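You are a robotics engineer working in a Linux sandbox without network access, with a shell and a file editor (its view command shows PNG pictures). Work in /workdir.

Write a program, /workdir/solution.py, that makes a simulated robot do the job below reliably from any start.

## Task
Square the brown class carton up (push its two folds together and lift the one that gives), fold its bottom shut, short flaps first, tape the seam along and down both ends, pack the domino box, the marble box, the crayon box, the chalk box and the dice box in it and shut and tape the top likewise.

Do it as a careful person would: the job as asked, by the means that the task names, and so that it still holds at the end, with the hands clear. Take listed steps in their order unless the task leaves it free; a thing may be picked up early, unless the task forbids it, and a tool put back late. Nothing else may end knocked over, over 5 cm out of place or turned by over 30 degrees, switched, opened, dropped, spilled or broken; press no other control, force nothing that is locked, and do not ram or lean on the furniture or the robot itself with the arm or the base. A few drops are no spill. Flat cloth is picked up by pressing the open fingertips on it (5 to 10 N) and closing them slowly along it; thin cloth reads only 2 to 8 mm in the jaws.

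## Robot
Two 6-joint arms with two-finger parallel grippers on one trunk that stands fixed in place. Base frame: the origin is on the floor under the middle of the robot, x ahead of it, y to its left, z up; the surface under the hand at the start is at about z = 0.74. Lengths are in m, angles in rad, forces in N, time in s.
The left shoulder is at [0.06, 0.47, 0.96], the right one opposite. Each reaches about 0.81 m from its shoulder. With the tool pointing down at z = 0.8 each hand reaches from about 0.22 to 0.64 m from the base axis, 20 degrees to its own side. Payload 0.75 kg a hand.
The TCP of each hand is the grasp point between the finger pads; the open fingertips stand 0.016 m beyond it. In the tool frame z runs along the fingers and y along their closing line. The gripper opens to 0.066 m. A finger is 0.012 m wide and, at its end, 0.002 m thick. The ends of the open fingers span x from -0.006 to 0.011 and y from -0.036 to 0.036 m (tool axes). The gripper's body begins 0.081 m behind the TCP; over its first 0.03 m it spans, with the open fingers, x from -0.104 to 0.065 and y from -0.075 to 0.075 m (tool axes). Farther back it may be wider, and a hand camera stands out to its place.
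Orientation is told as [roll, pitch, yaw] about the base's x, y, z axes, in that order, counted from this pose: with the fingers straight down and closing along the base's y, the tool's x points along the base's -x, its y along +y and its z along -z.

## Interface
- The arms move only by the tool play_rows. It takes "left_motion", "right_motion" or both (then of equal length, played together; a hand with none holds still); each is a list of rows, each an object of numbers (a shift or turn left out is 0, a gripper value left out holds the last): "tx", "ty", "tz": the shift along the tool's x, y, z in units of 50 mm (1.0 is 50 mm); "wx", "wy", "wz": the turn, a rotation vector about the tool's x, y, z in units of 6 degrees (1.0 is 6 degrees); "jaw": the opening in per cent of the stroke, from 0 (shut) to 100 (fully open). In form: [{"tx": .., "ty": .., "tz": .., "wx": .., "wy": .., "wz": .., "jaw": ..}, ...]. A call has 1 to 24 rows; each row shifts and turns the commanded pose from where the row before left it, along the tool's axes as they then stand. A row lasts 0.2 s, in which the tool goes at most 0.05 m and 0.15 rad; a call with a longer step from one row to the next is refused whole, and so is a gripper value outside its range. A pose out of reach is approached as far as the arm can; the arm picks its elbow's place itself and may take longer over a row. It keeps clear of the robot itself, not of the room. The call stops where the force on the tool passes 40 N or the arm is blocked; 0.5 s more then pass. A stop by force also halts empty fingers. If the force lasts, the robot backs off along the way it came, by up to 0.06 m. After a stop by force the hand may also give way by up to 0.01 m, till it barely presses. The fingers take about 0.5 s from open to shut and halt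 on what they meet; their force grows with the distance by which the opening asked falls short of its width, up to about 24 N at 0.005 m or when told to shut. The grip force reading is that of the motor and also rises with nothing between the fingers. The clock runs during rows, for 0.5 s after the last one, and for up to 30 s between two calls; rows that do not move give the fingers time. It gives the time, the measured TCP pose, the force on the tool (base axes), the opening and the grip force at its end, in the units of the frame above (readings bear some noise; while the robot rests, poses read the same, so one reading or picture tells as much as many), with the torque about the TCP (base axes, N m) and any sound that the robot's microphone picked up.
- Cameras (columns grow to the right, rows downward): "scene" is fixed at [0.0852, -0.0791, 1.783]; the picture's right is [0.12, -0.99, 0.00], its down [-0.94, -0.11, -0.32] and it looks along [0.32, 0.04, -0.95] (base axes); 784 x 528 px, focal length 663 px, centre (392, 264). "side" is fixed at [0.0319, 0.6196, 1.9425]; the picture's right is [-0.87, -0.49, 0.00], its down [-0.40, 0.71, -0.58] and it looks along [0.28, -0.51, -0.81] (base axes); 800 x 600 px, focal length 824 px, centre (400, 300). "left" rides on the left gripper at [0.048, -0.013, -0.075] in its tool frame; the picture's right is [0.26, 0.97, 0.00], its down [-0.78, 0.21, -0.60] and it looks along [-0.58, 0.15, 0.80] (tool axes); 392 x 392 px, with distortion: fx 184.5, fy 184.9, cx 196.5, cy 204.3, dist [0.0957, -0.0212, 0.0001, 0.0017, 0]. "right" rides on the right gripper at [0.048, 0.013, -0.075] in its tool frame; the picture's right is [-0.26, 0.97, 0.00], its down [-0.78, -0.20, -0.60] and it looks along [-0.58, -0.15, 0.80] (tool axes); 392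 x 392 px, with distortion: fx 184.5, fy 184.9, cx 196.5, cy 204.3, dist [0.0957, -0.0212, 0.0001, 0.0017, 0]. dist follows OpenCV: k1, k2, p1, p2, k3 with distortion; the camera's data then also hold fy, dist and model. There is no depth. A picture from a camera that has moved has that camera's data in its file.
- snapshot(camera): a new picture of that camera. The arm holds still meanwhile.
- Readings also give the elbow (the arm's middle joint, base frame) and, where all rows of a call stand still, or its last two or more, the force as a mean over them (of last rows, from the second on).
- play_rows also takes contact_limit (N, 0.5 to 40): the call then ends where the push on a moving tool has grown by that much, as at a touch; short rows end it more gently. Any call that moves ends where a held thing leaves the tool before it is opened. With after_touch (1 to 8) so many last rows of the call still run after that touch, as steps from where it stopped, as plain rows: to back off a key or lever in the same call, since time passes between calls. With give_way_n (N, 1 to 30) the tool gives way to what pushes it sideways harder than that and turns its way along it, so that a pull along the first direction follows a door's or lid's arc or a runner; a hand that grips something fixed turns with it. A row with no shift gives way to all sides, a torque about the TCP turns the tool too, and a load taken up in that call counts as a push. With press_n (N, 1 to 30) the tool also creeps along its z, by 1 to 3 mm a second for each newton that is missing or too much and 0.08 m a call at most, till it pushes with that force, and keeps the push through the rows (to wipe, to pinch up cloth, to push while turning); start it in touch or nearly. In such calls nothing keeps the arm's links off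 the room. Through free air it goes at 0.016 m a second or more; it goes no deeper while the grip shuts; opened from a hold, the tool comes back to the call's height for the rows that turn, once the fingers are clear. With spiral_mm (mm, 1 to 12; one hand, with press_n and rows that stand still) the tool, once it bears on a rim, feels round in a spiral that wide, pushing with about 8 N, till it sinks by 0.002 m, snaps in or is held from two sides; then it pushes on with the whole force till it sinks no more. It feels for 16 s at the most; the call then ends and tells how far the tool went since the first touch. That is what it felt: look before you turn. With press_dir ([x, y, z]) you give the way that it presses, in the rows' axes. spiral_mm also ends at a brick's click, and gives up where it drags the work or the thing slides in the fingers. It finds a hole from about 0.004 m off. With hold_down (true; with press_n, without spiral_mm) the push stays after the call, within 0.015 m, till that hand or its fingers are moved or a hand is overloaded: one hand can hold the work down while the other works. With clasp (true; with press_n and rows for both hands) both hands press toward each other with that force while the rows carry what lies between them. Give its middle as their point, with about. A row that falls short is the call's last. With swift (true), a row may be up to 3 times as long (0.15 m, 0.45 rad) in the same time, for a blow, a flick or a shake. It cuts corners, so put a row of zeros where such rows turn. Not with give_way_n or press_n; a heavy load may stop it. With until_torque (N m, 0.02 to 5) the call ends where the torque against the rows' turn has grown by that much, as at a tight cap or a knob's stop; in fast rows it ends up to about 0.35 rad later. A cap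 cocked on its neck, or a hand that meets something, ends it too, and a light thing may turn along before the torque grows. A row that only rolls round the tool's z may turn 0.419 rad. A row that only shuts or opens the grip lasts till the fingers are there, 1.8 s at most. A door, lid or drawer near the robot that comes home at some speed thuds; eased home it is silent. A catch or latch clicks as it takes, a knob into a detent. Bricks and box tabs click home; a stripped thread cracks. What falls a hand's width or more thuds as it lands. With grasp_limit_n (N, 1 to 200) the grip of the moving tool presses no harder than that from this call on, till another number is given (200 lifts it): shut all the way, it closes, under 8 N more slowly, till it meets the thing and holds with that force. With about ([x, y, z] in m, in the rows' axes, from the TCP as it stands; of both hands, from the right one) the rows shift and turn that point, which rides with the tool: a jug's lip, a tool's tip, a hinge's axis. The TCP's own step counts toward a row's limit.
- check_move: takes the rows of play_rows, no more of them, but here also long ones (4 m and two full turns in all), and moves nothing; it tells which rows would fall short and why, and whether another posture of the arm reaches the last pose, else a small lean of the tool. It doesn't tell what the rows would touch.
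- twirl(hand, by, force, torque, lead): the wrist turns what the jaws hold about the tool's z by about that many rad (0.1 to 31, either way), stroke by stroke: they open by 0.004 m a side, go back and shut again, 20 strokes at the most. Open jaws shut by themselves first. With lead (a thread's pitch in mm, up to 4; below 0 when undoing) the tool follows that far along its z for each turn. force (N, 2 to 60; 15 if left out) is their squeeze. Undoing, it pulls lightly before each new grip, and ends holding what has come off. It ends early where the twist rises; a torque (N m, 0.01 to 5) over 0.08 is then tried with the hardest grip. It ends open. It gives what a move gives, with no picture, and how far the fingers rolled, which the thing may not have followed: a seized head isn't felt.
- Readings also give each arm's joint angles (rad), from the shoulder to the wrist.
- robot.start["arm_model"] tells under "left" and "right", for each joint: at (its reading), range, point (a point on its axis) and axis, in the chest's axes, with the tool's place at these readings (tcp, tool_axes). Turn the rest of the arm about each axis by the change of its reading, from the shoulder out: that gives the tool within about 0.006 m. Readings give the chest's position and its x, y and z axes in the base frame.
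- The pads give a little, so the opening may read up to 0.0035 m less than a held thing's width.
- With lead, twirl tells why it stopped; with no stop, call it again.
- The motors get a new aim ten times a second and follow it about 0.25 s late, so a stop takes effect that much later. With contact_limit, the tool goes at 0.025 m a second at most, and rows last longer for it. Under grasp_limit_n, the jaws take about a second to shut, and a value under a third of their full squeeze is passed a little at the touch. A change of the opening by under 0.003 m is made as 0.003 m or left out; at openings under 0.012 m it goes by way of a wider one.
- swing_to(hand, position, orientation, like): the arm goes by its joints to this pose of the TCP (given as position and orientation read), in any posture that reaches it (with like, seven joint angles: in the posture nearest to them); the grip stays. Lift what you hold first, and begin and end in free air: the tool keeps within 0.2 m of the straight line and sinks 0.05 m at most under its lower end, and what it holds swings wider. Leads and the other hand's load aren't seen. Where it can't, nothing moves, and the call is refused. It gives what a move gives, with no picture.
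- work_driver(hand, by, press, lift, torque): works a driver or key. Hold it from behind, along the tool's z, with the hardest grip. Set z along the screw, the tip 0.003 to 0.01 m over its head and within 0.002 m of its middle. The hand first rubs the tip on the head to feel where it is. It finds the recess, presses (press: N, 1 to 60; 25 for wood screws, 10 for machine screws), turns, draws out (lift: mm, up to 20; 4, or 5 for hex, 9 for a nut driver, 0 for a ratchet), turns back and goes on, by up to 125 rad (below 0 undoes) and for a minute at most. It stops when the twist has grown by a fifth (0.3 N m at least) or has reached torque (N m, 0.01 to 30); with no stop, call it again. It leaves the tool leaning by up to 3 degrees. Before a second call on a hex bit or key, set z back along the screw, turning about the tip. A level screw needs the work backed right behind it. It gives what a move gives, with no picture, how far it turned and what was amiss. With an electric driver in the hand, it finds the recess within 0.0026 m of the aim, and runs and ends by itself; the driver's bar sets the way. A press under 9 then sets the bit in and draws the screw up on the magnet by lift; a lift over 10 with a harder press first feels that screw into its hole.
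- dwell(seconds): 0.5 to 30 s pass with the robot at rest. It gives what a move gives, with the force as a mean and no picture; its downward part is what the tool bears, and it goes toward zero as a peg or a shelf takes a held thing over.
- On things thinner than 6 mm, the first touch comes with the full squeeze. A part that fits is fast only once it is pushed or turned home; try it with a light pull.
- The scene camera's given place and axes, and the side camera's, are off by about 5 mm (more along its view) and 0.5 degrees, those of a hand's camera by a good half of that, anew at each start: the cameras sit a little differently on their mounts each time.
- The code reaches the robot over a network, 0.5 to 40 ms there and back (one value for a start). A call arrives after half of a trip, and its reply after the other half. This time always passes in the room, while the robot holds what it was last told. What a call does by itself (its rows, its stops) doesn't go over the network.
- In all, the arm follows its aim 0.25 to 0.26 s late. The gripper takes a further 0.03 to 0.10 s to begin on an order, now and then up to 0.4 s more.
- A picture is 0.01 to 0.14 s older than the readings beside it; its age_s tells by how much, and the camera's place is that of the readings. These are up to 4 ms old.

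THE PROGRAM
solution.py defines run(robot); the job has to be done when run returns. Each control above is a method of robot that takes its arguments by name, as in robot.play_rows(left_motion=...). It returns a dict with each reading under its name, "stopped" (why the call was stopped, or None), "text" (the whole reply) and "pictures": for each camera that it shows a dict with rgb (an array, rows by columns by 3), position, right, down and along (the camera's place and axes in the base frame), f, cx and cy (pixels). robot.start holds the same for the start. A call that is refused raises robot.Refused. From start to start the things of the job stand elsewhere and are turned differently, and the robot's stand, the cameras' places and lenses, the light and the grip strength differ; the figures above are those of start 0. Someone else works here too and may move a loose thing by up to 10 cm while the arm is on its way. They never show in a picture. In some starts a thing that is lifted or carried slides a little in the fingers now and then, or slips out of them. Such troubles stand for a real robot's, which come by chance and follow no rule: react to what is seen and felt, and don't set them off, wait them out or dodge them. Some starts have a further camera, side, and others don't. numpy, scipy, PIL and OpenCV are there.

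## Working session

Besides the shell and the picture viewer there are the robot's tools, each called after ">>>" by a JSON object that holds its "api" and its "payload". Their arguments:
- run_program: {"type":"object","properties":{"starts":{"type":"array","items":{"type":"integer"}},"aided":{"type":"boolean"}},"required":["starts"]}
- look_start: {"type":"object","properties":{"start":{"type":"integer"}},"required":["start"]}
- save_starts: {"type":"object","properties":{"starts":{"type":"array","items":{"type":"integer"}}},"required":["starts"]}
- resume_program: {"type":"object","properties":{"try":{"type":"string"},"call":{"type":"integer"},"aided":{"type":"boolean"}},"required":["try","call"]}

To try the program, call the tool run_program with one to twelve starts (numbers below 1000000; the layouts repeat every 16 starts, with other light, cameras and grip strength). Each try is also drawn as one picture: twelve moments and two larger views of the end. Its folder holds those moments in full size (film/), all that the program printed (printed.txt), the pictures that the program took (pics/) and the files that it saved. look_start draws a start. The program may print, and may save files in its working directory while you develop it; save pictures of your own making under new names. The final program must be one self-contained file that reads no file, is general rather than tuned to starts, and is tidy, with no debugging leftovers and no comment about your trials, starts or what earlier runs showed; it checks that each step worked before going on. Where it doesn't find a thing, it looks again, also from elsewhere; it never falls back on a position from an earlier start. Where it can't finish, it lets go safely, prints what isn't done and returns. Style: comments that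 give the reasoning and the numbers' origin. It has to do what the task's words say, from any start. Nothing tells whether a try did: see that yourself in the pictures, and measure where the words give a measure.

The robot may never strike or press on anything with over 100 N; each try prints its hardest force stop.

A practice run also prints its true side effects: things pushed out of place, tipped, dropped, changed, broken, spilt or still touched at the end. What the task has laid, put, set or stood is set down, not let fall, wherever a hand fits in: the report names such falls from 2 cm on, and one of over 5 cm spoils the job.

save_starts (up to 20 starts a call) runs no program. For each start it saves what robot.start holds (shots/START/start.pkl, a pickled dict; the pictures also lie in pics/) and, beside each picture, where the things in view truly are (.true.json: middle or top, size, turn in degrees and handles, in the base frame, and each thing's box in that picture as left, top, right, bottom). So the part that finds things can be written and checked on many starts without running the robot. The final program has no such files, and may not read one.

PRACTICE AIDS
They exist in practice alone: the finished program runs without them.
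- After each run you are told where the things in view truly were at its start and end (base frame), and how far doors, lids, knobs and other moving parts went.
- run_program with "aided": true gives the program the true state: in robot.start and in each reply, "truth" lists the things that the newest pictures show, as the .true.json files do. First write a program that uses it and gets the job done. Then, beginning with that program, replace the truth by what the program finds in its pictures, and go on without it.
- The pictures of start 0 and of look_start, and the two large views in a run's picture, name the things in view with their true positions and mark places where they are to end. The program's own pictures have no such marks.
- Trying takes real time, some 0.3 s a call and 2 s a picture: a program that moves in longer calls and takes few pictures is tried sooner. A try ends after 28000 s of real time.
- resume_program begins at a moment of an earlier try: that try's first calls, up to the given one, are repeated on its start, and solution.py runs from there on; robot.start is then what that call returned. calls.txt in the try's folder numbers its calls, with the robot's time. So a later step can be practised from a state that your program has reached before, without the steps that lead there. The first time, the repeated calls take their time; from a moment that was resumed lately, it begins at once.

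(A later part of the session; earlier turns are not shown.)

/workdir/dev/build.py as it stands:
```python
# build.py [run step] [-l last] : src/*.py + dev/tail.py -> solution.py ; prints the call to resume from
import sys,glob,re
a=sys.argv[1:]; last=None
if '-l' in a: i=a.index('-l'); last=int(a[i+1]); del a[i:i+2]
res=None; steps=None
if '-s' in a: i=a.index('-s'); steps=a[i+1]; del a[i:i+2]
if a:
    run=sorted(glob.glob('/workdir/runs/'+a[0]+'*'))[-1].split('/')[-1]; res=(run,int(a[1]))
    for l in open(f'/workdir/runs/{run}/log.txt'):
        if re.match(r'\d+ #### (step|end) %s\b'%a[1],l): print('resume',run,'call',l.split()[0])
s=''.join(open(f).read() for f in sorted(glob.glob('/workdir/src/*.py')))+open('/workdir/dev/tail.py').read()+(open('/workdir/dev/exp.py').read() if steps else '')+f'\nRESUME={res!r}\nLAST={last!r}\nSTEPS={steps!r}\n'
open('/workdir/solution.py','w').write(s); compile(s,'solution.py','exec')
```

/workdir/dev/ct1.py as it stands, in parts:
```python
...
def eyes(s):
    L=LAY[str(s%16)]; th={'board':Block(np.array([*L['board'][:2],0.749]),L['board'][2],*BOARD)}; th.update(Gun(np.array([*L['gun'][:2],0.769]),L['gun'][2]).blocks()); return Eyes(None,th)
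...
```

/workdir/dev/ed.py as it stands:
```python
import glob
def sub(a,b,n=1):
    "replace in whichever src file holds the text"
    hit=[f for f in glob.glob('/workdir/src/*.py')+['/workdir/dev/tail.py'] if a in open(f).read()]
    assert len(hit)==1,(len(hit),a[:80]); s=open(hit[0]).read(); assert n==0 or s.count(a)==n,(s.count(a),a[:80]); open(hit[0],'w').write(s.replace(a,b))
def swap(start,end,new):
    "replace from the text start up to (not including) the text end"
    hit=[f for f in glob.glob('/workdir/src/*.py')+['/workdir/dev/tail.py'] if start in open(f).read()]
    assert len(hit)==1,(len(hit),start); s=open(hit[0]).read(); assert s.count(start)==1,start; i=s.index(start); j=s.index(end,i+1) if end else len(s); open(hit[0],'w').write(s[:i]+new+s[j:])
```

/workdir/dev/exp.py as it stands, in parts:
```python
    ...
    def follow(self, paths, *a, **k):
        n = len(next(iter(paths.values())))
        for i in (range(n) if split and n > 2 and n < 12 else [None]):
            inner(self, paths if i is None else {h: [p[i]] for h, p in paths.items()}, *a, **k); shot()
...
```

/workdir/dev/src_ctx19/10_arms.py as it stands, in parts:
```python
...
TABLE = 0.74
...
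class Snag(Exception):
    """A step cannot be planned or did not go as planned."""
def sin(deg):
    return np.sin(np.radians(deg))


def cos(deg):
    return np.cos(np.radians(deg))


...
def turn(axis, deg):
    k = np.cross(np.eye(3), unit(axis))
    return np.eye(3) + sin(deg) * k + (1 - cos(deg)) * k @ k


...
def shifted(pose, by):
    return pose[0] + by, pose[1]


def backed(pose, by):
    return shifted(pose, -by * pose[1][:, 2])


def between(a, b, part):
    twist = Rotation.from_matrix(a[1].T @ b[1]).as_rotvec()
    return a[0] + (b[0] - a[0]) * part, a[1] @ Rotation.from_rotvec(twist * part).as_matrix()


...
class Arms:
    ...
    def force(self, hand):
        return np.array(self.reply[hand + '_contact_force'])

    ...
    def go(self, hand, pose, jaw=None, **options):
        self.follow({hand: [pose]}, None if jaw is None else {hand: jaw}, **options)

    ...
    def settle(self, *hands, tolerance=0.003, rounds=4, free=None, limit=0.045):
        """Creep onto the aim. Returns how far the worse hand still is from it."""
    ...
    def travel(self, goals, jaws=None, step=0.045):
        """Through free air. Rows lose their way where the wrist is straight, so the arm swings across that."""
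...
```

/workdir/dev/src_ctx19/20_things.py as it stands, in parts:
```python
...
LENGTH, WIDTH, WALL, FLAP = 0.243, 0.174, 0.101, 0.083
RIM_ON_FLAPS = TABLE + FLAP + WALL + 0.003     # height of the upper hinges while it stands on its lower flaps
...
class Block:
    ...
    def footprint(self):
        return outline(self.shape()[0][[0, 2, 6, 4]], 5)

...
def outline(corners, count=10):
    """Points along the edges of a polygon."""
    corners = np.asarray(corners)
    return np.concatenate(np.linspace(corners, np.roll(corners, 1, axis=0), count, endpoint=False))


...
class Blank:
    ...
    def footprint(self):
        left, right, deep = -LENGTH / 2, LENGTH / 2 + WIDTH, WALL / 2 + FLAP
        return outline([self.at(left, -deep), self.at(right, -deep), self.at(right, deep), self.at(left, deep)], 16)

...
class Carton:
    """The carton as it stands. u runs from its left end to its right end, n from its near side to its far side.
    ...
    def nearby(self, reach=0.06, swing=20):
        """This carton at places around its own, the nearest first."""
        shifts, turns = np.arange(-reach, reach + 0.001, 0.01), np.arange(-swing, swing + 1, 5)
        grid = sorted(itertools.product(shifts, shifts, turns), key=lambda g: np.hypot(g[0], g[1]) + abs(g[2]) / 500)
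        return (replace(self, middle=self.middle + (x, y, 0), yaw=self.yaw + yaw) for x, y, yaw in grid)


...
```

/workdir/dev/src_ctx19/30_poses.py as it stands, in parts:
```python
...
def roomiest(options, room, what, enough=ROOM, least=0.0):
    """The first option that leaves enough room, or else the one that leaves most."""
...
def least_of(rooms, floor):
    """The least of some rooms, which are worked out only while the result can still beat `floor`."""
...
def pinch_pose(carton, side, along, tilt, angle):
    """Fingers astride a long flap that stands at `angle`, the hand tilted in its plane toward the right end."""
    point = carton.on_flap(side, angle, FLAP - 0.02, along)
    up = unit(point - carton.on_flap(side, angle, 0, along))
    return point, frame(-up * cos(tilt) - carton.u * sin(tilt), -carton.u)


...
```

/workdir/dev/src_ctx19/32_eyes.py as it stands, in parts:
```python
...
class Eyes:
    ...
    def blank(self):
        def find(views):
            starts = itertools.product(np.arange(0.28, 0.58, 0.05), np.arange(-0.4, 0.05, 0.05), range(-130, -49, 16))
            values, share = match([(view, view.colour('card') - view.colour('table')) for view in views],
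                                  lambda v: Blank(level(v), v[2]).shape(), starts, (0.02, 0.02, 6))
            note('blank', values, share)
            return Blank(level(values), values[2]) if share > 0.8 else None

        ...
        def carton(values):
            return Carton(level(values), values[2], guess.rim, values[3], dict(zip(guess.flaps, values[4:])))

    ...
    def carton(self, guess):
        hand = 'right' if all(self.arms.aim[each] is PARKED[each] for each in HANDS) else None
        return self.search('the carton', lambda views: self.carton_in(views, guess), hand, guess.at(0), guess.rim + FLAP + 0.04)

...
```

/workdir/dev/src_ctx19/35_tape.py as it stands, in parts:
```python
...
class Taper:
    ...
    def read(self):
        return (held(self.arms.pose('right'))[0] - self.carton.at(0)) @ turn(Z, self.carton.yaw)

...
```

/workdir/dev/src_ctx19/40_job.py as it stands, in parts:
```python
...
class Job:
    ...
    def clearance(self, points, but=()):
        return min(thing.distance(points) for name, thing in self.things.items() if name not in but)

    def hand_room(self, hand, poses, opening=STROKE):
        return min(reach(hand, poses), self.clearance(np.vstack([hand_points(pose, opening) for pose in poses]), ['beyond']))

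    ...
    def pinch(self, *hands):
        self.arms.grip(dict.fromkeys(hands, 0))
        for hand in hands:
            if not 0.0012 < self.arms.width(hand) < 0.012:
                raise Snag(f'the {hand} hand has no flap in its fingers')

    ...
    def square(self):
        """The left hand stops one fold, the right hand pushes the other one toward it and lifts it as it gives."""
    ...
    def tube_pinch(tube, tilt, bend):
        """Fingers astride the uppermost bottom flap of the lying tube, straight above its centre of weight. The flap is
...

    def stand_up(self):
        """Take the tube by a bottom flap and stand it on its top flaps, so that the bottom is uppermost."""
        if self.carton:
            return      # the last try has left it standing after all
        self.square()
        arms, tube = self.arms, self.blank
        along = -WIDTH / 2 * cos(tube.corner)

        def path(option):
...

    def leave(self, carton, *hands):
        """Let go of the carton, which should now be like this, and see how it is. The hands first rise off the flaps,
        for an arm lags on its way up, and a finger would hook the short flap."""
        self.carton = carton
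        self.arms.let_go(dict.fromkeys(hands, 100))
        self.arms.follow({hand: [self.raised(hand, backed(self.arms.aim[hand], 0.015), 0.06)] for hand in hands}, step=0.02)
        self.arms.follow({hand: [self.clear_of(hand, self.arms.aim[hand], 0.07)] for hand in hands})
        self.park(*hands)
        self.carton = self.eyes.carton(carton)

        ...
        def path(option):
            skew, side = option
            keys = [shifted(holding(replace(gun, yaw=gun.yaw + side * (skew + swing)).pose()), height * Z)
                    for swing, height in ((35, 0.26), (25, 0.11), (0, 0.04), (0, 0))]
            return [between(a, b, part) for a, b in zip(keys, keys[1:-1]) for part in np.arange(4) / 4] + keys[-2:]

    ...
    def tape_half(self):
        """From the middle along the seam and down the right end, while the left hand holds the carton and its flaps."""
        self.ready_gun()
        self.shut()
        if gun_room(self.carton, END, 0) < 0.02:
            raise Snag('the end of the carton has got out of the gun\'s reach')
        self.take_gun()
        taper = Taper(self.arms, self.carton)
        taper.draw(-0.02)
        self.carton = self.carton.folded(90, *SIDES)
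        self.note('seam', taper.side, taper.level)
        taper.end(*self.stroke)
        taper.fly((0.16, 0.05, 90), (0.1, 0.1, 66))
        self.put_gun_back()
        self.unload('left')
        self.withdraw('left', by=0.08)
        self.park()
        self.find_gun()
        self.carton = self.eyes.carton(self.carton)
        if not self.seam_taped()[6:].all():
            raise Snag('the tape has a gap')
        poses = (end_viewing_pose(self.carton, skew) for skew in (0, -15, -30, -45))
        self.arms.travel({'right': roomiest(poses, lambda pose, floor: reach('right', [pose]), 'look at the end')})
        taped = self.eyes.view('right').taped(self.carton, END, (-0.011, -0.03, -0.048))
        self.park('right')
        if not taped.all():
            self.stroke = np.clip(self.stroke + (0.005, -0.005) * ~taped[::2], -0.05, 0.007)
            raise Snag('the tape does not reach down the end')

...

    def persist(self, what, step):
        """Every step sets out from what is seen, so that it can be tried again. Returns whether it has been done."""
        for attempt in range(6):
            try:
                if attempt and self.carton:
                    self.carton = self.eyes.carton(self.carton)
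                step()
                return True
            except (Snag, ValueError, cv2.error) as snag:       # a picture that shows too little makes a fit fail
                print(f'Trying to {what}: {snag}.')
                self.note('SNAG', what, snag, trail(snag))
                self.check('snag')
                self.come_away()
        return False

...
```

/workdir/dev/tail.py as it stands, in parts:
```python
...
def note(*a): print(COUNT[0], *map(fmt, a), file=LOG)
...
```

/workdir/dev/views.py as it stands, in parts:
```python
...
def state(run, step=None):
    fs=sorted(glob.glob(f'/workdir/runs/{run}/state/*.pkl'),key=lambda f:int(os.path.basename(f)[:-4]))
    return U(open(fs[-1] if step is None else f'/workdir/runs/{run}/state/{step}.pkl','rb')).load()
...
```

```bash
cd /workdir; sed -n 1,125p src/20_things.py | grep -v '^$' | cut -c1-170; sed -n '/^def pinch_pose/,/^def /p' src/30_poses.py; sed -n 14,19p src/40_job.py; sed -n '/def true_up/,/def fold_short/p' src/40_job.py; grep -n -A6 '^def between' src/10_arms.py; for r in 39 40 41 42 44 45; do grep -A30 -m1 ' stand (' runs/123_start$r/log.txt | grep -m1 'fit C'; done
```

```text
# ---------------------------------------------------------------- the things of the job
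# The carton, between the middles of its walls; its flaps are a little shorter than half its width.
LENGTH, WIDTH, WALL, FLAP = 0.243, 0.174, 0.101, 0.083
RIM_ON_FLAPS = TABLE + FLAP + WALL + 0.003     # height of the upper hinges while it stands on its lower flaps
RIM_ON_BOTTOM = TABLE + WALL + 0.005           # and while it stands on its shut bottom
FLOOR = TABLE + 0.009                         # the shut bottom is two layers of card
ENDS, SIDES = ('left', 'right'), ('near', 'far')
# What shows of it as it lies flat (the short flaps, the long flaps, the walls): from and to along it, half depth, height at left.
FLAT_FACES = (-0.118, 0.051, 0.135, 0.008), (0.051, 0.289, 0.1375, 0.014), (-0.1215, 0.293, 0.05, 0.009)
BOXES = {'domino': (0.115, 0.05, 0.036), 'marble': (0.075, 0.054, 0.038), 'crayon': (0.095, 0.055, 0.028),
         'chalk': (0.088, 0.052, 0.026), 'dice': (0.07, 0.044, 0.032)}
BOARD = (0.24, 0.26, 0.009)
@dataclass
class Block:
    """Something that stands on the table; `top` is the middle of its top face."""
    top: np.ndarray
    yaw: float
    length: float
    width: float
    height: float = 0.0
    def shape(self):
        return [cuboid(self.top - Z * self.height / 2, self.yaw, (self.length, self.width, self.height))]
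    def footprint(self):
        return outline(self.shape()[0][[0, 2, 6, 4]], 5)
    def distance(self, points):
        local = (points - self.top) @ turn(Z, self.yaw)
        out = np.column_stack([np.abs(local[:, :2]) - (self.length / 2, self.width / 2), local[:, 2]])
        return (np.linalg.norm(np.maximum(out, 0), axis=1) + np.minimum(out.max(axis=1), 0)).min()
# The work stays between the deck that the arms stand on and the distance at which they no longer reach the table.
BOUNDS = {'deck': Block(np.array([0.0, 0.0, 0.835]), 0, 0.4, 2), 'beyond': Block(np.array([0.84, 0.0, 1.1]), 0, 0.4, 2)}
def outline(corners, count=10):
    """Points along the edges of a polygon."""
    corners = np.asarray(corners)
    return np.concatenate(np.linspace(corners, np.roll(corners, 1, axis=0), count, endpoint=False))
@dataclass
class Blank:
    """The carton as it lies: flat, or opened to a tube by `corner`. `middle` is the middle of the long wall on
    the table, u runs along that wall to the right fold, and `ahead` from the bottom flaps to the top flaps."""
    middle: np.ndarray
    yaw: float
    corner: float = 0.0
    @property
    def u(self):
        return way(self.yaw)
    @property
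    def ahead(self):
        return way(self.yaw + 90)
    def at(self, u, ahead=0.0, z=0.0):
        return self.middle + u * self.u + ahead * self.ahead + Z * (TABLE + z)
    def footprint(self):
        left, right, deep = -LENGTH / 2, LENGTH / 2 + WIDTH, WALL / 2 + FLAP
        return outline([self.at(left, -deep), self.at(right, -deep), self.at(right, deep), self.at(left, deep)], 16)
    def shape(self):
        if self.corner == 0:
            return [np.array([self.at(u, side * deep, z) for u, z in ((left, low), (right, 0.014)) for side in (-1, 1)])
                    for left, right, deep, low in FLAT_FACES]
        return [np.array([self.at(end * LENGTH / 2 + up * cos(self.corner), side * (WALL / 2 + FLAP + 0.002), 0.003 + up * sin(self.corner))
                          for end in (-1, 1) for up in (0, WIDTH) for side in (-1, 1)])]
@dataclass
class Carton:
    """The carton as it stands. u runs from its left end to its right end, n from its near side to its far side.
    `flaps` holds how far each upper flap leans in from upright."""
    middle: np.ndarray
    yaw: float
    rim: float
    corner: float = 90.0
    flaps: dict = field(default_factory=lambda: dict.fromkeys(ENDS + SIDES, 0.0))
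    @property
    def u(self):
        return way(self.yaw)
    @property
    def n(self):
        return way(self.yaw + 90)
    def at(self, u, n=0.0, z=0.0):
        return self.middle + u * self.u + n * self.n + Z * (self.rim + z)
    def hinge(self, wall):
        """The middle of a flap's hinge, the way out of the carton there and the hinge's direction."""
        across, sign = way(self.yaw + self.corner), 1 if wall in ('right', 'far') else -1
        if wall in ENDS:      # the short flaps hang a card's thickness lower, to go under the long ones
            return self.at(sign * LENGTH / 2, z=-0.004), sign * np.cross(across, Z), across
        return self.at(0) + sign * WIDTH / 2 * across, sign * self.n, self.u
    def on_flap(self, wall, angle, radius, along=0.0, off=0.0):
        """A point of a flap bent in by `angle`, lifted off its outer face by `off`."""
        hinge, out, axis = self.hinge(wall)
        return hinge + along * axis + radius * (Z * cos(angle) - out * sin(angle)) + off * (out * cos(angle) + Z * sin(angle))
    def corners(self):
        across = WIDTH / 2 * way(self.yaw + self.corner)
        return np.array([self.at(u * LENGTH / 2) + n * across for u, n in ((-1, -1), (1, -1), (1, 1), (-1, 1))])
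    def edge(self, wall, radius):
        """The line across an upper flap at this distance from its hinge."""
        half = (WIDTH if wall in ENDS else LENGTH) / 2 - 0.003
        return self.on_flap(wall, self.flaps[wall], radius) + np.outer((-half, half), self.hinge(wall)[2])
    def shape(self):
        """Each wall down to the table, the upper flaps, and the bottom once that is shut."""
        upper = self.corners()
        lower = upper + Z * (TABLE - self.rim)
        walls = [np.array([upper[i], upper[i - 1], lower[i], lower[i - 1]]) for i in range(4)]
def pinch_pose(carton, side, along, tilt, angle):
    """Fingers astride a long flap that stands at `angle`, the hand tilted in its plane toward the right end."""
    point = carton.on_flap(side, angle, FLAP - 0.02, along)
    up = unit(point - carton.on_flap(side, angle, 0, along))
    return point, frame(-up * cos(tilt) - carton.u * sin(tilt), -carton.u)


def haul_poses(carton):
    def clearance(self, points, but=()):
        return min(thing.distance(points) for name, thing in self.things.items() if name not in but)

    def hand_room(self, hand, poses, opening=STROKE):
        return min(reach(hand, poses), self.clearance(np.vstack([hand_points(pose, opening) for pose in poses]), ['beyond']))

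    def true_up(self):
        """The creases spring back to a slant, at which the push on the short flaps would flatten the carton. Pulled
        as far past square and kept there, they settle near square. The long flaps are then spread."""
        past = 47
        for attempt in range(5):
            slant = 90 - self.carton.corner
            if abs(slant) < 6 and max(self.carton.flaps[side] for side in SIDES) < -6:
                return
            self.fetch()
            self.take_hold()
            if abs(slant) >= 6:
                # A crease keeps about three quarters of any further bend.
                past = min(past + slant / 0.75, 60) if attempt and slant > 0 else past
                self.shear(90 + (past if slant > 0 else -35))
            self.haul(replace(self.bench(self.carton.rim), flaps=self.carton.flaps), lift=0.012)
            self.spread_and_leave()
        raise Snag('the carton does not stay square')

    # -------------------------------------------------------- shutting
    def fold_short_flaps(self):
82:def between(a, b, part):
83-    twist = Rotation.from_matrix(a[1].T @ b[1]).as_rotvec()
84-    return a[0] + (b[0] - a[0]) * part, a[1] @ Rotation.from_rotvec(twist * part).as_matrix()
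85-
86-
87-def rows_needed(a, b, step):
88-    """A row turns by 4 rad for each metre of its step, and stays under the robot's limit of 0.15 rad."""
136 fit C(0.444,-0.098 y-60.5 c46 L0 R-2 N-3 F-7) 0.888 0.046
142 fit C(0.400,-0.164 y-56.2 c52 L1 R-3 N-2 F-5) 0.923 0.024
158 fit C(0.487,-0.082 y-59.5 c44 L0 R0 N1 F-5) 0.880 0.113
139 fit C(0.416,-0.155 y-57.8 c48 L-2 R-7 N2 F-4) 0.892 0.026
133 fit C(0.404,-0.184 y-55.4 c63 L-2 R-2 N2 F-3) 0.930 0.052
174 fit C(0.408,-0.165 y-55.9 c45 L-1 R-1 N2 F-6) 0.843 0.044
```

```bash
cd /workdir; grep -l 'state/' dev/*.py | head; grep -n -A22 '^def roomiest' src/*.py | cut -d- -f3- | cut -c1-160; grep -n -A10 'def nearby' src/20_things.py | cut -d- -f2- | cut -c1-160; ls -t dev/*.py | head -20 | tr '\n' ' '
```

```text
dev/bot.py
dev/dry.py
dev/t3.py
dev/tail.py
dev/views.py
dev/vt.py
src/30_poses.py:9:def roomiest(options, room, what, enough=ROOM, least=0.0):
    """The first option that leaves enough room, or else the one that leaves most."""
    best, most = None, least
    for option in options:
        found = room(option, most)
        if found >= enough:
            return option
        if found > most:
            best, most = option, found
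    if best is None:
        raise Snag(f'there is no room to {what}')
    return best


def least_of(rooms, floor):
    """The least of some rooms, which are worked out only while the result can still beat `floor`."""
    least = np.inf
    for room in rooms:
        least = min(least, room)
        if least <= floor:
            break
    return least

156:    def nearby(self, reach=0.06, swing=20):
        """This carton at places around its own, the nearest first."""
        shifts, turns = np.arange(-reach, reach + 0.001, 0.01), np.arange(-swing, swing + 1, 5)
        grid = sorted(itertools.product(shifts, shifts, turns), key=lambda g: np.hypot(g[0], g[1]) + abs(g[2]) / 500)
        return (replace(self, middle=self.middle + (x, y, 0), yaw=self.yaw + yaw) for x, y, yaw in grid)


def half_turned(carton):
    """The same shut carton with its ends' names swapped."""
    return replace(carton, yaw=carton.yaw - 180)

dev/exp.py dev/r.py dev/opens.py dev/g2.py dev/final_solution.py dev/final.py dev/g3.py dev/probes.py dev/tail.py dev/tops.py dev/gripf.py dev/approach.py dev/views.py dev/nf.py dev/push.py dev/reach_end.py dev/bites.py dev/ff.py dev/bn.py dev/fo.py 
```

```bash
cd /workdir; cat > /tmp/e1.py <<'E'
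exec(open('/workdir/dev/ed.py').read())
swap('''    def stand_up(self):''','''    def leave(self, carton, *hands):''','''    def plan_stand_up(self, tube, tilt, bend, carton):
        """The hand's poses from the tube's flap to the end of the swing, those of the landing, and where the tube's lower
        edges pass. The flap gives by 20 degrees under the tube's weight, so the near wall lands first, 7 cm ahead of
        its place under the hand. The hand has to follow it as it rights itself, or the tube is pressed flat."""
        along, poses, feet = -WIDTH / 2 * cos(tube.corner), self.tube_pinch(tube, tilt, bend), []
        point, axes = pinch_pose(carton, 'far', along, tilt, 0)
        aloft, *landing = [(point - back * carton.n + up * Z, axes @ turn(Z, 180))
                           for back, up in ((0.07, 0.065), (0.07, 0.045), (0.035, 0.034), (0, 0.017), (0, 0))]
        for part in np.linspace(0, 1, 9):
            point, axes = between(poses[2], aloft, part)
            # The tube's lowest edge swings through below the hand and has to stay over the table.
            hang = (1.7 * FLAP + WALL) * sin(90 * part) + WIDTH * sin(tube.corner) * cos(90 * part)
            poses.append((point + Z * max(0.025 * (1 - part), TABLE + hang + 0.03 - point[2]), axes))
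            now, steep = replace(tube, yaw=tube.yaw + part * (carton.yaw - tube.yaw)), 13 + 58 * part
            upper = poses[-1][0] + (FLAP - 0.022) * axes[:, 2] + (WALL + FLAP) * (now.ahead * cos(steep) - Z * sin(steep)) - along * now.u
            lower = upper - WIDTH * (now.u * cos(tube.corner) + (now.ahead * sin(steep) + Z * cos(steep)) * sin(tube.corner))
            feet.append(outline([foot + end * LENGTH / 2 * now.u for foot, end in ((upper, -1), (upper, 1), (lower, 1), (lower, -1))]))
        return poses, landing, np.vstack(feet[2:])

    def stand_up(self):
        """Take the tube by a bottom flap and stand it on its top flaps, so that the bottom is uppermost."""
        if self.carton:
            return      # the last try has left it standing after all
        self.square()
        arms, tube = self.arms, self.blank

        def room(option, floor):
            def rooms():
                yield self.clearance(option[2].footprint()) / 2
                poses, landing, feet = self.plan_stand_up(tube, *option)
                yield (self.clearance(feet, ['beyond']) + 0.04) / 3      # the tube may lie against the board to begin with
                yield self.hand_room('right', poses + landing + [backed(landing[-1], 0.04)])
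            return least_of(rooms(), floor)

        # Relieved of its own weight, the tube opens by some 10 degrees more.
        places = Carton(np.array([0.4, -0.18, 0]), -55, RIM_ON_FLAPS, tube.corner + 11).nearby(0.05, 15)
        option = roomiest(((tilt, bend, carton) for carton in places for bend in (20, 30, 38, 45) for tilt in (10, 20, 0, -15)),
                          room, 'stand the carton up', enough=0.02)
        poses, landing, _ = self.plan_stand_up(tube, *option)
        self.note('stand', option, room(option, -1), self.clearance(_))
        arms.travel({'right': shifted(poses[0], 0.09 * Z)}, {'right': 100})
        arms.go('right', poses[0])
        arms.settle('right', rounds=2)
        arms.go('right', poses[1], step=0.02)
        arms.go('right', shifted(poses[2], 0.004 * Z), step=0.012)
        arms.settle('right', rounds=2)
        self.pinch('right')
        arms.follow({'right': poses[3:]}, step=0.025)
        if arms.force('right')[2] > 15:
            raise Snag('the carton has caught on the table')
        arms.settle('right', rounds=2)
        arms.follow({'right': landing}, step=0.008)
        arms.settle('right', rounds=2, free=Z)
        self.leave(option[2], 'right')

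''')
sub('''        past = 47
        for attempt in range(5):''','''        self.stand_up()
        past = 47
        for attempt in range(5):''')
sub('''    def persist(self, what, step):''','''    def look_again(self):
        try:
            self.carton = self.eyes.carton(self.carton)
        except Snag:
            if self.carton.corner < 80:      # while it is slanted it may topple, and is then squared up anew
                self.blank, self.carton = self.eyes.blank(), None
            else:
                raise

    def persist(self, what, step):''')
sub('''                    self.carton = self.eyes.carton(self.carton)
                step()''','''                    self.look_again()
                step()''')
sub("range(-130, -49, 16))","range(-130, -33, 16))")
E
python3 /tmp/e1.py; sed -n 1,25p dev/views.py | cut -c1-200; grep -n 'self.blank\b' src/40_job.py | cut -c1-140
```

```text
exec(open('/workdir/dev/off.py').read())
import pickle, os
class U(pickle.Unpickler):
    def persistent_load(s, p): o = object.__new__(G[p[0]]); vars(o).update(p[1]); return o
def state(run, step=None):
    fs=sorted(glob.glob(f'/workdir/runs/{run}/state/*.pkl'),key=lambda f:int(os.path.basename(f)[:-4]))
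    return U(open(fs[-1] if step is None else f'/workdir/runs/{run}/state/{step}.pkl','rb')).load()
def view(run, call, st=None):
    e=(st or state(run))['eyes']; f=glob.glob(f'/workdir/runs/{run}/shots/{call:04d}_*.jpg')[0]; cam=f.split('_')[-1][:-4]
    d=pickle.load(open(f'/workdir/runs/{run}/shots/{call:04d}.pkl','rb')); p=dict(d['picture'],rgb=cv2.imread(f)[...,::-1])
    pose=e['fixed'] if cam=='scene' else compose(forward(cam,d['joints'][cam]),e['mounts'][cam])
    v=View(p,pose,e['gains'][cam]); v.truth=d['truth']; return v
9:        self.blank = self.carton = self.gun = None
108:            blank, room = self.blank, self.room_to_square(self.blank)
122:        self.drag(*(tip_at(at.at(0.09, z=0.028), frame(lean(at.u, 5), at.u)) for at in (self.blank, goal)), 100)
123:        self.blank = replace(goal, corner=self.blank.corner)
127:        self.blank = self.blank and self.eyes.tube(self.blank)
128:        if not self.blank or self.blank.corner < 10:
129:            self.blank = self.eyes.blank()
133:        return self.blank.corner > 30 and max(self.hand_room('right', self.tube_pinch(self.blank, tilt, 45)) for tilt in (10, 0, -15)) >
170:        arms, blank = self.arms, replace(self.blank, corner=max(0, self.blank.corner - 15))
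211:        self.blank = self.eyes.tube(replace(blank, corner=45))
256:        arms, tube = self.arms, self.blank
1003:                self.blank, self.carton = self.eyes.blank(), None
```

```bash
cd /workdir; cat > /tmp/e2.py <<'E'
exec(open('/workdir/dev/ed.py').read())
sub("self.blank, self.carton = self.eyes.blank(), None","self.blank, self.carton = self.eyes.tube(self.eyes.blank()), None")
E
python3 /tmp/e2.py; cat dev/off.py | cut -c1-200; cat > dev/st.py <<'E'
exec(open('/workdir/dev/views.py').read())
import time
for run in sorted(os.path.basename(r) for r in glob.glob('/workdir/runs/1[12][358]_start*')):
    try: st=state(run,2)
    except Exception as e: continue
    j=object.__new__(Job); vars(j).update({k:v[1] for k,v in st['job'].items()}); tube=j.blank
    if not tube or tube.corner<30: continue
    def room(option,floor):
        def rooms():
            yield j.clearance(option[2].footprint())/2
            poses,landing,feet=j.plan_stand_up(tube,*option)
            yield (j.clearance(feet,['beyond'])+0.04)/3
            yield j.hand_room('right',poses+landing+[backed(landing[-1],0.04)])
        return least_of(rooms(),floor)
    t=time.time(); places=Carton(np.array([0.4,-0.18,0]),-55,RIM_ON_FLAPS,tube.corner+11).nearby(0.05,15)
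    try: o=roomiest(((tilt,bend,c) for c in places for bend in (20,30,38,45) for tilt in (10,20,0,-15)),room,'x',enough=0.02)
    except Snag: print(run,'NONE'); continue
    p,l,f=j.plan_stand_up(tube,*o)
    print(run,tube.middle[:2].round(2),round(tube.yaw),o[:2],o[2].middle[:2].round(2),o[2].yaw,'room %.3f feet %.3f hand %.3f'%(room(o,-1),j.clearance(f,['beyond']),j.hand_room('right',p+l)),'%.1fs'%(time.time()-t))
E
python3 dev/build.py >/dev/null; timeout 550 python3 dev/st.py
```

```text
import numpy as np, glob, json, itertools, time
np.set_printoptions(precision=3, suppress=True, linewidth=200)
G={'__name__':'sol'}
exec(''.join(open(f).read() for f in sorted(glob.glob('/workdir/src/*.py'))),G); G['note']=lambda *a:None; globals().update({k:v for k,v in G.items() if not k.startswith('__')})
Job.note=staticmethod(lambda *a:None)
LAY=json.load(open('/workdir/dev/layouts.json'))
def job(s):
    j=object.__new__(Job); L=LAY[str(s)]; j.things=dict(BOUNDS)
    j.things.update({n:Block(np.array([*L[n][:2],0.749+z[2]]),L[n][2],*z) for n,z in BOXES.items()})
    j.things['board']=Block(np.array([*L['board'][:2],0.749]),L['board'][2],*BOARD)
    j.gun=Gun(np.array([*L['gun'][:2],0.769]),L['gun'][2]); j.things.update(j.gun.blocks()); return j
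115_start20 [ 0.41 -0.05] -85 (10, 45) [ 0.4  -0.18] -55 room 0.014 feet 0.031 hand 0.014 42.3s
115_start24 [ 0.44 -0.07] -103 (-15, 30) [ 0.4  -0.21] -55 room 0.022 feet 0.035 hand 0.024 1.9s
115_start26 [ 0.41 -0.17] -72 (0, 38) [ 0.39 -0.18] -60 room 0.020 feet 0.034 hand 0.030 0.7s
115_start27 [ 0.39 -0.06] -89 (0, 45) [ 0.4  -0.18] -55 room 0.009 feet -0.003 hand 0.009 47.2s
115_start29 [0.42 0.02] -72 (10, 30) [ 0.4  -0.19] -55 room 0.022 feet 0.036 hand 0.026 0.1s
115_start30 [ 0.44 -0.12] -89 (-15, 30) [ 0.4  -0.21] -55 room 0.022 feet 0.031 hand 0.033 2.2s
118_start31 [ 0.43 -0.04] -99 (-15, 45) [ 0.4  -0.18] -55 room 0.010 feet 0.009 hand 0.010 47.9s
118_start32 [ 0.45 -0.05] -91 (0, 30) [ 0.4  -0.19] -55 room 0.021 feet 0.025 hand 0.023 0.1s
118_start33 [ 0.45 -0.09] -91 (20, 30) [ 0.4  -0.18] -55 room 0.020 feet 0.031 hand 0.020 0.0s
118_start34 [ 0.41 -0.14] -87 (-15, 38) [ 0.4  -0.21] -55 room 0.022 feet 0.031 hand 0.023 2.0s
118_start35 [0.46 0.02] -103 (10, 30) [ 0.4  -0.19] -55 room 0.022 feet 0.028 hand 0.023 0.1s
118_start36 [ 0.42 -0.07] -94 (10, 45) [ 0.4  -0.19] -55 room 0.020 feet 0.020 hand 0.024 0.2s
118_start37 [ 0.41 -0.16] -74 (-15, 45) [ 0.41 -0.23] -40 room 0.016 feet 0.007 hand 0.018 22.6s
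118_start38 [ 0.41 -0.07] -94 (10, 45) [ 0.4  -0.18] -55 room 0.020 feet 0.037 hand 0.022 0.1s
123_start39 [0.42 0.01] -97 (10, 45) [ 0.4  -0.18] -55 room 0.021 feet 0.025 hand 0.024 0.1s
123_start40 [ 0.44 -0.08] -105 (0, 38) [ 0.4 -0.2] -55 room 0.022 feet 0.028 hand 0.031 0.8s
123_start41 [ 0.41 -0.08] -82 (-15, 45) [ 0.42 -0.23] -70 room 0.016 feet 0.007 hand 0.020 28.7s
123_start42 [ 0.39 -0.14] -75 (0, 45) [ 0.4 -0.2] -55 room 0.019 feet 0.018 hand 0.019 25.4s
123_start43 [ 0.39 -0.08] -86 (0, 45) [ 0.4  -0.22] -55 room 0.020 feet 0.021 hand 0.020 23.9s
123_start44 [ 0.43 -0.15] -86 (-15, 30) [ 0.4  -0.21] -55 room 0.022 feet 0.031 hand 0.023 1.9s
123_start45 [0.4  0.01] -73 (10, 38) [ 0.4  -0.19] -55 room 0.021 feet 0.037 hand 0.021 0.2s
123_start46 [ 0.43 -0.1 ] -96 (-15, 45) [ 0.4  -0.22] -65 room 0.021 feet 0.022 hand 0.029 11.3s
```

```bash
cd /workdir; python3 dev/build.py 123_start43 2 -s "filmed(j,j.stand_up,False)"
```

```text
resume 123_start43 call 134
```

>>> {"api": "resume_program", "payload": {"try": "123_start43", "call": 134, "aided": true}}

```text
start 43: the program ran to its end; ended at 266 s after 54 calls; force stops 0; side effects: none; picture: runs/125_start43/film.png
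truly, at the start (base frame, m): brown class carton middle [0.43, -0.121, 0.742], turned -102.0 degrees; domino box middle [0.586, 0.092, 0.767], turned -6.0 degrees; brown class carton inside top [0.386, -0.111, 0.828], turned -102.0 degrees; marble box middle [0.452, 0.086, 0.768], turned -13.0 degrees; crayon box middle [0.479, 0.254, 0.763], turned -11.0 degrees; chalk box middle [0.601, 0.191, 0.762], turned -4.0 degrees; dice box middle [0.468, 0.168, 0.765], turned -7.0 degrees; goods board middle [0.534, 0.16, 0.744], turned -99.0 degrees; brown class carton left bottom flap middle [0.35, -0.067, 0.749], turned to 0.0 degrees (shut 90.0, open 0.0); brown class carton front bottom flap middle [0.338, -0.101, 0.742], turned to 0.0 degrees (shut 90.0, open 0.0); brown class carton back bottom flap middle [0.302, -0.267, 0.752], turned to 0.0 degrees (shut 90.0, open 0.0); brown class carton left wall middle [0.437, -0.087, 0.749], turned to 2.0 degrees (shut 90.0, open 0.0); brown class carton back wall middle [0.394, -0.287, 0.752], turned to 178.0 degrees (shut 90.0, open 0.0); brown class carton right bottom flap middle [0.298, -0.302, 0.745], turned to -0.0 degrees (shut 90.0, open 0.0); brown class carton right wall middle [0.386, -0.321, 0.745], turned to 2.0 degrees (shut 90.0, open 0.0); brown class carton left top flap middle [0.525, -0.106, 0.749], turned to 0.0 degrees (shut 90.0, open 0.0)
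truly, at the end (base frame, m): brown class carton middle [0.31, -0.231, 0.876], turned -57.0 degrees; domino box middle [0.586, 0.092, 0.767], turned -6.0 degrees; brown class carton inside top [0.383, -0.184, 0.921], turned -57.0 degrees; marble box middle [0.452, 0.086, 0.768], turned -13.0 degrees; crayon box middle [0.479, 0.254, 0.763], turned -11.0 degrees; chalk box middle [0.601, 0.191, 0.762], turned -4.0 degrees; dice box middle [0.468, 0.169, 0.765], turned -7.0 degrees; brown class carton right bottom flap middle [0.463, -0.326, 0.966], turned to -0.0 degrees (shut 90.0, open 0.0); brown class carton front bottom flap middle [0.311, -0.231, 0.97], turned to 0.4 degrees (shut 90.0, open 0.0)
truly, parts that move: brown class carton left bottom flap turns from 90 (shut) to 0 (open) degrees: 0 at the start, 0 to 0 on the way, 0 at the end; brown class carton front bottom flap turns from 90 (shut) to 0 (open) degrees: 0 at the start, 0 to 0.4 on the way, 0.4 at the end; brown class carton back bottom flap turns from 90 (shut) to 0 (open) degrees: 0 at the start, -28.5 to 3 on the way, -4.5 at the end; brown class carton left wall turns from 90 (shut) to 0 (open) degrees: 2 at the start, 2 to 60.8 on the way, 60.8 at the end; brown class carton back wall turns from 90 (shut) to 0 (open) degrees: 178 at the start, 119.2 to 178 on the way, 119.2 at the end; brown class carton right bottom flap turns from 90 (shut) to 0 (open) degrees: -0 at the start, -0 to -0 on the way, -0 at the end; brown class carton right wall turns from 90 (shut) to 0 (open) degrees: 2 at the start, 2 to 60.8 on the way, 60.8 at the end; brown class carton left top flap turns from 90 (shut) to 0 (open) degrees: 0 at the start, -1.4 to 0 on the way, -1.4 at the end
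```

```bash
cd /workdir; grep  '~ r\|FILM\|fit\|stand' runs/125_start43/log.txt | sed 's/    ~ //; s/ q \[.*//; s/bias \[[^]]*\]//' | cut -c1-150 | tail -28
```

```text
147    FILM mid [ 0.394 -0.147  0.803] up [-1.   -0.05  0.  ] corner 44 u -87 [])
148 r t=241.0 at [ 0.299 -0.147  0.904] miss [ 1  3 11] rot [1 0 0]  F [ 1  0 -3] w 0.0659
150    FILM mid [ 0.401 -0.148  0.812] up [-1.   -0.1   0.03] corner 50 u -85 [])
151 r t=242.1 at [ 0.301 -0.145  0.914] miss [0 1 2] rot [0 0 0]  F [ 0  0 -3] w 0.0659
153    FILM mid [ 0.402 -0.146  0.816] up [-0.99 -0.1   0.05] corner 52 u -84 [])
154 r t=243.4 at [ 0.303 -0.146  0.917] miss [-2  2 -2] rot [0 0 1]  F [-3 -3  2] w 0.0051
156    FILM mid [ 0.411 -0.147  0.807] up [-1.    0.    0.09] corner 41 u -90 [('back bottom', -28.5)])
157 r t=247.4 at [ 0.394 -0.196  1.061] miss [ 1 -2 -6] rot [-1  0  0]  F [-3 -1 -3] w 0.0024
159    FILM mid [ 0.353 -0.248  0.908] up [-0.21 -0.15  0.97] corner 60 u -58 [('back bottom', -14.2)])
160 r t=248.3 at [ 0.396 -0.197  1.059] miss [-1 -1 -4] rot [0 0 0]  F [-1  0  0] w 0.0024
162    FILM mid [ 0.355 -0.251  0.907] up [-0.21 -0.14  0.97] corner 60 u -57 [('back bottom', -14.2)])
163 r t=249.2 at [ 0.396 -0.197  1.057] miss [-1  0 -2] rot [0 0 0]  F [1 0 1] w 0.0024
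165    FILM mid [ 0.355 -0.252  0.906] up [-0.21 -0.14  0.97] corner 60 u -57 [('back bottom', -14.2)])
166 r t=253.0 at [ 0.455 -0.154  1.01 ] miss [ -3  -3 -20] rot [-1  2  0]  F [ 1  2 20] w 0.0027
168    FILM mid [ 0.399 -0.222  0.88 ] up [0.05 0.03 1.  ] corner 61 u -57 [('back top', 5.3)])
169 r t=253.9 at [ 0.451 -0.157  1.011] miss [  1   0 -21] rot [-1  0  0]  F [-2 -1 18] w 0.0024
171    FILM mid [ 0.396 -0.224  0.879] up [0.03 0.02 1.  ] corner 61 u -57 [('back top', 5.3)])
172 r t=255.2 at [ 0.451 -0.156  1.011] miss [0 0 0] rot [0 0 0]  F [-4 -3 -1] w 0.0024
174    FILM mid [ 0.397 -0.224  0.876] up [0. 0. 1.] corner 61 u -57 [('back top', 3.8)])
175 r t=256.4 at [ 0.452 -0.155  1.012] miss [-1 -2 -1] rot [0 0 0]  F [-4 -3 -2] w 0.0659
177    FILM mid [ 0.397 -0.224  0.876] up [0. 0. 1.] corner 61 u -57 [('back bottom', -4.5)])
178 r t=257.9 at [ 0.452 -0.156  1.088] miss [-1 -1 -3] rot [0 0 0]  F [-4 -3 -3] w 0.0659
180    FILM mid [ 0.397 -0.224  0.876] up [0. 0. 1.] corner 61 u -57 [('back bottom', -4.5)])
181 r t=258.8 at [ 0.452 -0.156  1.087] miss [ 0 -1 -2] rot [0 0 0]  F [-5 -2 -3] w 0.0659
183    FILM mid [ 0.397 -0.224  0.876] up [0. 0. 1.] corner 61 u -57 [('back bottom', -4.5)])
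185 r t=265.6 at [ 0.224 -0.62   1.117] miss [-4  0  3] rot [-1  0  0]  F [ 1 -2  1] w 0.0659
187    FILM mid [ 0.397 -0.225  0.876] up [ 0. -0.  1.] corner 61 u -57 [])
188 fit C(0.399,-0.219 y-55.1 c61 L2 R-4 N-1 F-4) 0.906 0.023
```

```bash
cd /workdir; python3 dev/build.py 123_start43 2 -s "setattr(j,'carton',Carton(np.array([0.4,-0.18,0]),-55,RIM_ON_FLAPS,58));j.look_again();j.persist('s',j.true_up)"
```

```text
resume 123_start43 call 134
```

>>> {"api": "resume_program", "payload": {"try": "123_start43", "call": 153, "aided": true}}

```text
start 43: the program ran to its end; ended at 575 s after 156 calls; force stops 0; side effects: none; picture: runs/126_start43/film.png
truly, at the start (base frame, m): brown class carton middle [0.43, -0.121, 0.742], turned -102.0 degrees; domino box middle [0.586, 0.092, 0.767], turned -6.0 degrees; brown class carton inside top [0.386, -0.111, 0.828], turned -102.0 degrees; marble box middle [0.452, 0.086, 0.768], turned -13.0 degrees; crayon box middle [0.479, 0.254, 0.763], turned -11.0 degrees; chalk box middle [0.601, 0.191, 0.762], turned -4.0 degrees; dice box middle [0.468, 0.168, 0.765], turned -7.0 degrees; goods board middle [0.534, 0.16, 0.744], turned -99.0 degrees; brown class carton left bottom flap middle [0.35, -0.067, 0.749], turned to 0.0 degrees (shut 90.0, open 0.0); brown class carton front bottom flap middle [0.338, -0.101, 0.742], turned to 0.0 degrees (shut 90.0, open 0.0); brown class carton back bottom flap middle [0.302, -0.267, 0.752], turned to 0.0 degrees (shut 90.0, open 0.0); brown class carton left wall middle [0.437, -0.087, 0.749], turned to 2.0 degrees (shut 90.0, open 0.0); brown class carton back wall middle [0.394, -0.287, 0.752], turned to 178.0 degrees (shut 90.0, open 0.0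); brown class carton right bottom flap middle [0.298, -0.302, 0.745], turned to -0.0 degrees (shut 90.0, open 0.0); brown class carton right wall middle [0.386, -0.321, 0.745], turned to 2.0 degrees (shut 90.0, open 0.0); brown class carton left top flap middle [0.525, -0.106, 0.749], turned to 0.0 degrees (shut 90.0, open 0.0)
truly, at the end (base frame, m): brown class carton middle [0.287, -0.221, 0.876], turned -53.0 degrees; domino box middle [0.589, 0.101, 0.767], turned -5.0 degrees; brown class carton inside top [0.357, -0.169, 0.921], turned -53.0 degrees; marble box middle [0.452, 0.106, 0.768], turned 1.0 degrees; crayon box middle [0.48, 0.262, 0.763], turned -10.0 degrees; chalk box middle [0.603, 0.2, 0.762], turned -3.0 degrees; dice box middle [0.47, 0.176, 0.765], turned -6.0 degrees; brown class carton front bottom flap middle [0.281, -0.226, 0.97], turned to -10.1 degrees (shut 90.0, open 0.0); brown class carton right bottom flap middle [0.43, -0.268, 0.966], turned to -1.4 degrees (shut 90.0, open 0.0)
truly, parts that move: brown class carton left bottom flap turns from 90 (shut) to 0 (open) degrees: 0 at the start, -5.9 to 0 on the way, -1.5 at the end; brown class carton front bottom flap turns from 90 (shut) to 0 (open) degrees: 0 at the start, -27 to 3 on the way, -10.1 at the end; brown class carton back bottom flap turns from 90 (shut) to 0 (open) degrees: 0 at the start, -30.9 to 0 on the way, -12.1 at the end; brown class carton left wall turns from 90 (shut) to 0 (open) degrees: 2 at the start, 2 to 135 on the way, 90.1 at the end; brown class carton back wall turns from 90 (shut) to 0 (open) degrees: 178 at the start, 45 to 178 on the way, 89.9 at the end; brown class carton right bottom flap turns from 90 (shut) to 0 (open) degrees: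 -0 at the start, -2.8 to 1 on the way, -1.4 at the end; brown class carton right wall turns from 90 (shut) to 0 (open) degrees: 2 at the start, 2 to 135 on the way, 90.1 at the end; brown class carton left top flap turns from 90 (shut) to 0 (open) degrees: 0 at the start, -1.1 to 0 on the way, -0.8 at the end
```

```bash
cd /workdir; grep -v '    ~\|push (' runs/126_start43/log.txt | cut -c1-170 | tail -40
```

```text
134 #### step 0 setattr(j,'carton',Carton(np.array([0.4,-0.18,0]),-55,RIM_ON_FLAPS,58)) t=260
134 #### step 1 j.look_again() t=260
135 fit C(0.395,-0.137 y-80.9 c90 L59 R-4 N-42 F72) 0.983 0.243
145 fit C(0.342,-0.158 y-116.8 c68 L41 R56 N90 F74) 0.978 0.224
146 blank [  0.35   -0.098 -82.   ] 0.999
146 fit B(0.352,-0.096 y-81.2 c28) 0.981 0.009
146 #### step 2 j.persist('s',j.true_up) t=290
146 fit B(0.352,-0.096 y-81.2 c28) 0.981 0.009
146 slide B(0.352,-0.096 y-81.2 c28) B(0.410,-0.090 y-80.0 c0) 0.001 0.012
157 pressed [-0.   -0.   -0.01] [-3.1 -4.1 13.7]
163 fit B(0.408,-0.090 y-80.4 c6) 0.981 0.015
163 blank [  0.409  -0.091 -80.25 ] 0.997
163 slide B(0.409,-0.091 y-80.2 c0) B(0.410,-0.090 y-80.0 c0) 0.013 0.012
171 down [0.368 0.044 0.757] [-4.1  6.9  8.1] [ 0.463 -0.403  0.762] [-1.1 -0.3  4.4]
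216 fit B(0.395,-0.066 y-81.8 c44) 0.985 0.013
216 stand (0 45 C(0.370,-0.230 y-70.0 c54 L0 R0 N0 F0)) 0.020 0.019
235 fit C(0.368,-0.235 y-70.6 c62 L4 R-3 N-2 F1) 0.894 0.024
235       truth C(0.363,-0.242 y-72.5 c60 Lnan R1 N1 Fnan) err [5. 7.] 1.8
235 fetch C(0.400,-0.150 y-45.0 c62 L4 R-3 N-2 F1) 0.033
249 fit C(0.404,-0.165 y-45.5 c52 L4 R-4 N-2 F-6) 0.873 0.018
249 fetch C(0.400,-0.140 y-45.0 c52 L4 R-4 N-2 F-6) 0.033
263 fit C(0.399,-0.146 y-45.0 c48 L4 R-4 N-2 F-6) 0.852 0.020
268 shear 0.024 C(0.399,-0.146 y-45.0 c137 L4 R-4 N-2 F-6) 0.059
277 bench C(0.360,-0.162 y-52.0 c90 L0 R0 N0 F0) 0.025
290 fit C(0.356,-0.161 y-51.6 c90 L3 R-7 N-13 F-12) 0.968 0.028
290       truth C(0.357,-0.169 y-53.1 c90 Lnan R-1 N-10 Fnan) err [-1.  9.] 1.5
290 #### end 3
```

```bash
cd /workdir; cat > dev/ends.py <<'E'
import sys,glob,cv2,numpy as np
ims=[]
for r in sys.argv[1:]:
    for d in sorted(glob.glob('/workdir/runs/'+r)):
        im=cv2.imread(d+'/film.png'); im=im[600:,:]; im=cv2.resize(im,None,fx=0.62,fy=0.62,interpolation=cv2.INTER_AREA)
        cv2.putText(im,d.split('/')[-1],(400,20),0,0.6,(255,255,255),2); ims.append(im)
if len(ims)%2: ims.append(ims[0]*0)
cv2.imwrite('/workdir/v/m.png',np.vstack([np.hstack(ims[i:i+2]) for i in range(0,len(ims),2)]))
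E
python3 dev/ends.py 123_start39 123_start4[01245]; sed -n '/def tape_half/,/def turn_round/p' src/40_job.py; grep -h 'taped' runs/123_start{39,40}/log.txt | cut -c1-200 | head
```

```text
    def tape_half(self):
        """From the middle along the seam and down the right end, while the left hand holds the carton and its flaps."""
        self.ready_gun()
        self.shut()
        if gun_room(self.carton, END, 0) < 0.02:
            raise Snag('the end of the carton has got out of the gun\'s reach')
        self.take_gun()
        taper = Taper(self.arms, self.carton)
        taper.draw(-0.02)
        self.carton = self.carton.folded(90, *SIDES)
        self.note('seam', taper.side, taper.level)
        taper.end(*self.stroke)
        taper.fly((0.16, 0.05, 90), (0.1, 0.1, 66))
        self.put_gun_back()
        self.unload('left')
        self.withdraw('left', by=0.08)
        self.park()
        self.find_gun()
        self.carton = self.eyes.carton(self.carton)
        if not self.seam_taped()[6:].all():
            raise Snag('the tape has a gap')
        poses = (end_viewing_pose(self.carton, skew) for skew in (0, -15, -30, -45))
        self.arms.travel({'right': roomiest(poses, lambda pose, floor: reach('right', [pose]), 'look at the end')})
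        taped = self.eyes.view('right').taped(self.carton, END, (-0.011, -0.03, -0.048))
        self.park('right')
        if not taped.all():
            self.stroke = np.clip(self.stroke + (0.005, -0.005) * ~taped[::2], -0.05, 0.007)
            raise Snag('the tape does not reach down the end')

    def seam_taped(self):
        """Whether each twelfth of the seam, from left to right, has tape on it."""
        return self.eyes.view().taped(self.carton, TOP, (np.arange(12) - 5.5) * LENGTH / 12)

    def turn_round(self):
327 taped [0.4   0.394 0.399 0.396 0.618 0.62  0.63  0.642 0.651 0.657 0.663 0.669] [0.399 0.405 0.405 0.406 0.406 0.406 0.407 0.408 0.407 0.41  0.406 0.398]
329 taped [0.743 0.742 0.73 ] [0.395 0.394 0.396]
367 taped [0.568 0.573 0.577 0.586 0.594 0.603 0.609 0.619 0.4   0.399 0.401 0.401] [0.398 0.406 0.41  0.407 0.408 0.409 0.405 0.406 0.405 0.404 0.406 0.401]
446 taped [0.567 0.568 0.579 0.588 0.592 0.599 0.611 0.623 0.634 0.64  0.648 0.652] [0.398 0.403 0.407 0.409 0.408 0.407 0.406 0.406 0.405 0.407 0.406 0.4  ]
448 taped [0.737 0.743 0.735] [0.397 0.396 0.397]
942 taped [0.396 0.398 0.399 0.397 0.631 0.632 0.64  0.648 0.658 0.661 0.671 0.675] [0.399 0.405 0.406 0.406 0.404 0.407 0.407 0.405 0.406 0.407 0.405 0.399]
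945 taped [0.743 0.727 0.731] [0.388 0.4   0.4  ]
1004 taped [0.576 0.577 0.581 0.592 0.604 0.616 0.625 0.63  0.397 0.397 0.399 0.392] [0.4   0.405 0.404 0.405 0.406 0.405 0.409 0.405 0.408 0.405 0.407 0.401]
1080 taped [0.575 0.575 0.582 0.595 0.603 0.618 0.624 0.639 0.648 0.651 0.658 0.663] [0.4   0.404 0.406 0.403 0.407 0.407 0.406 0.404 0.405 0.405 0.405 0.394]
1082 taped [0.732 0.731 0.728] [0.382 0.399 0.397]
```

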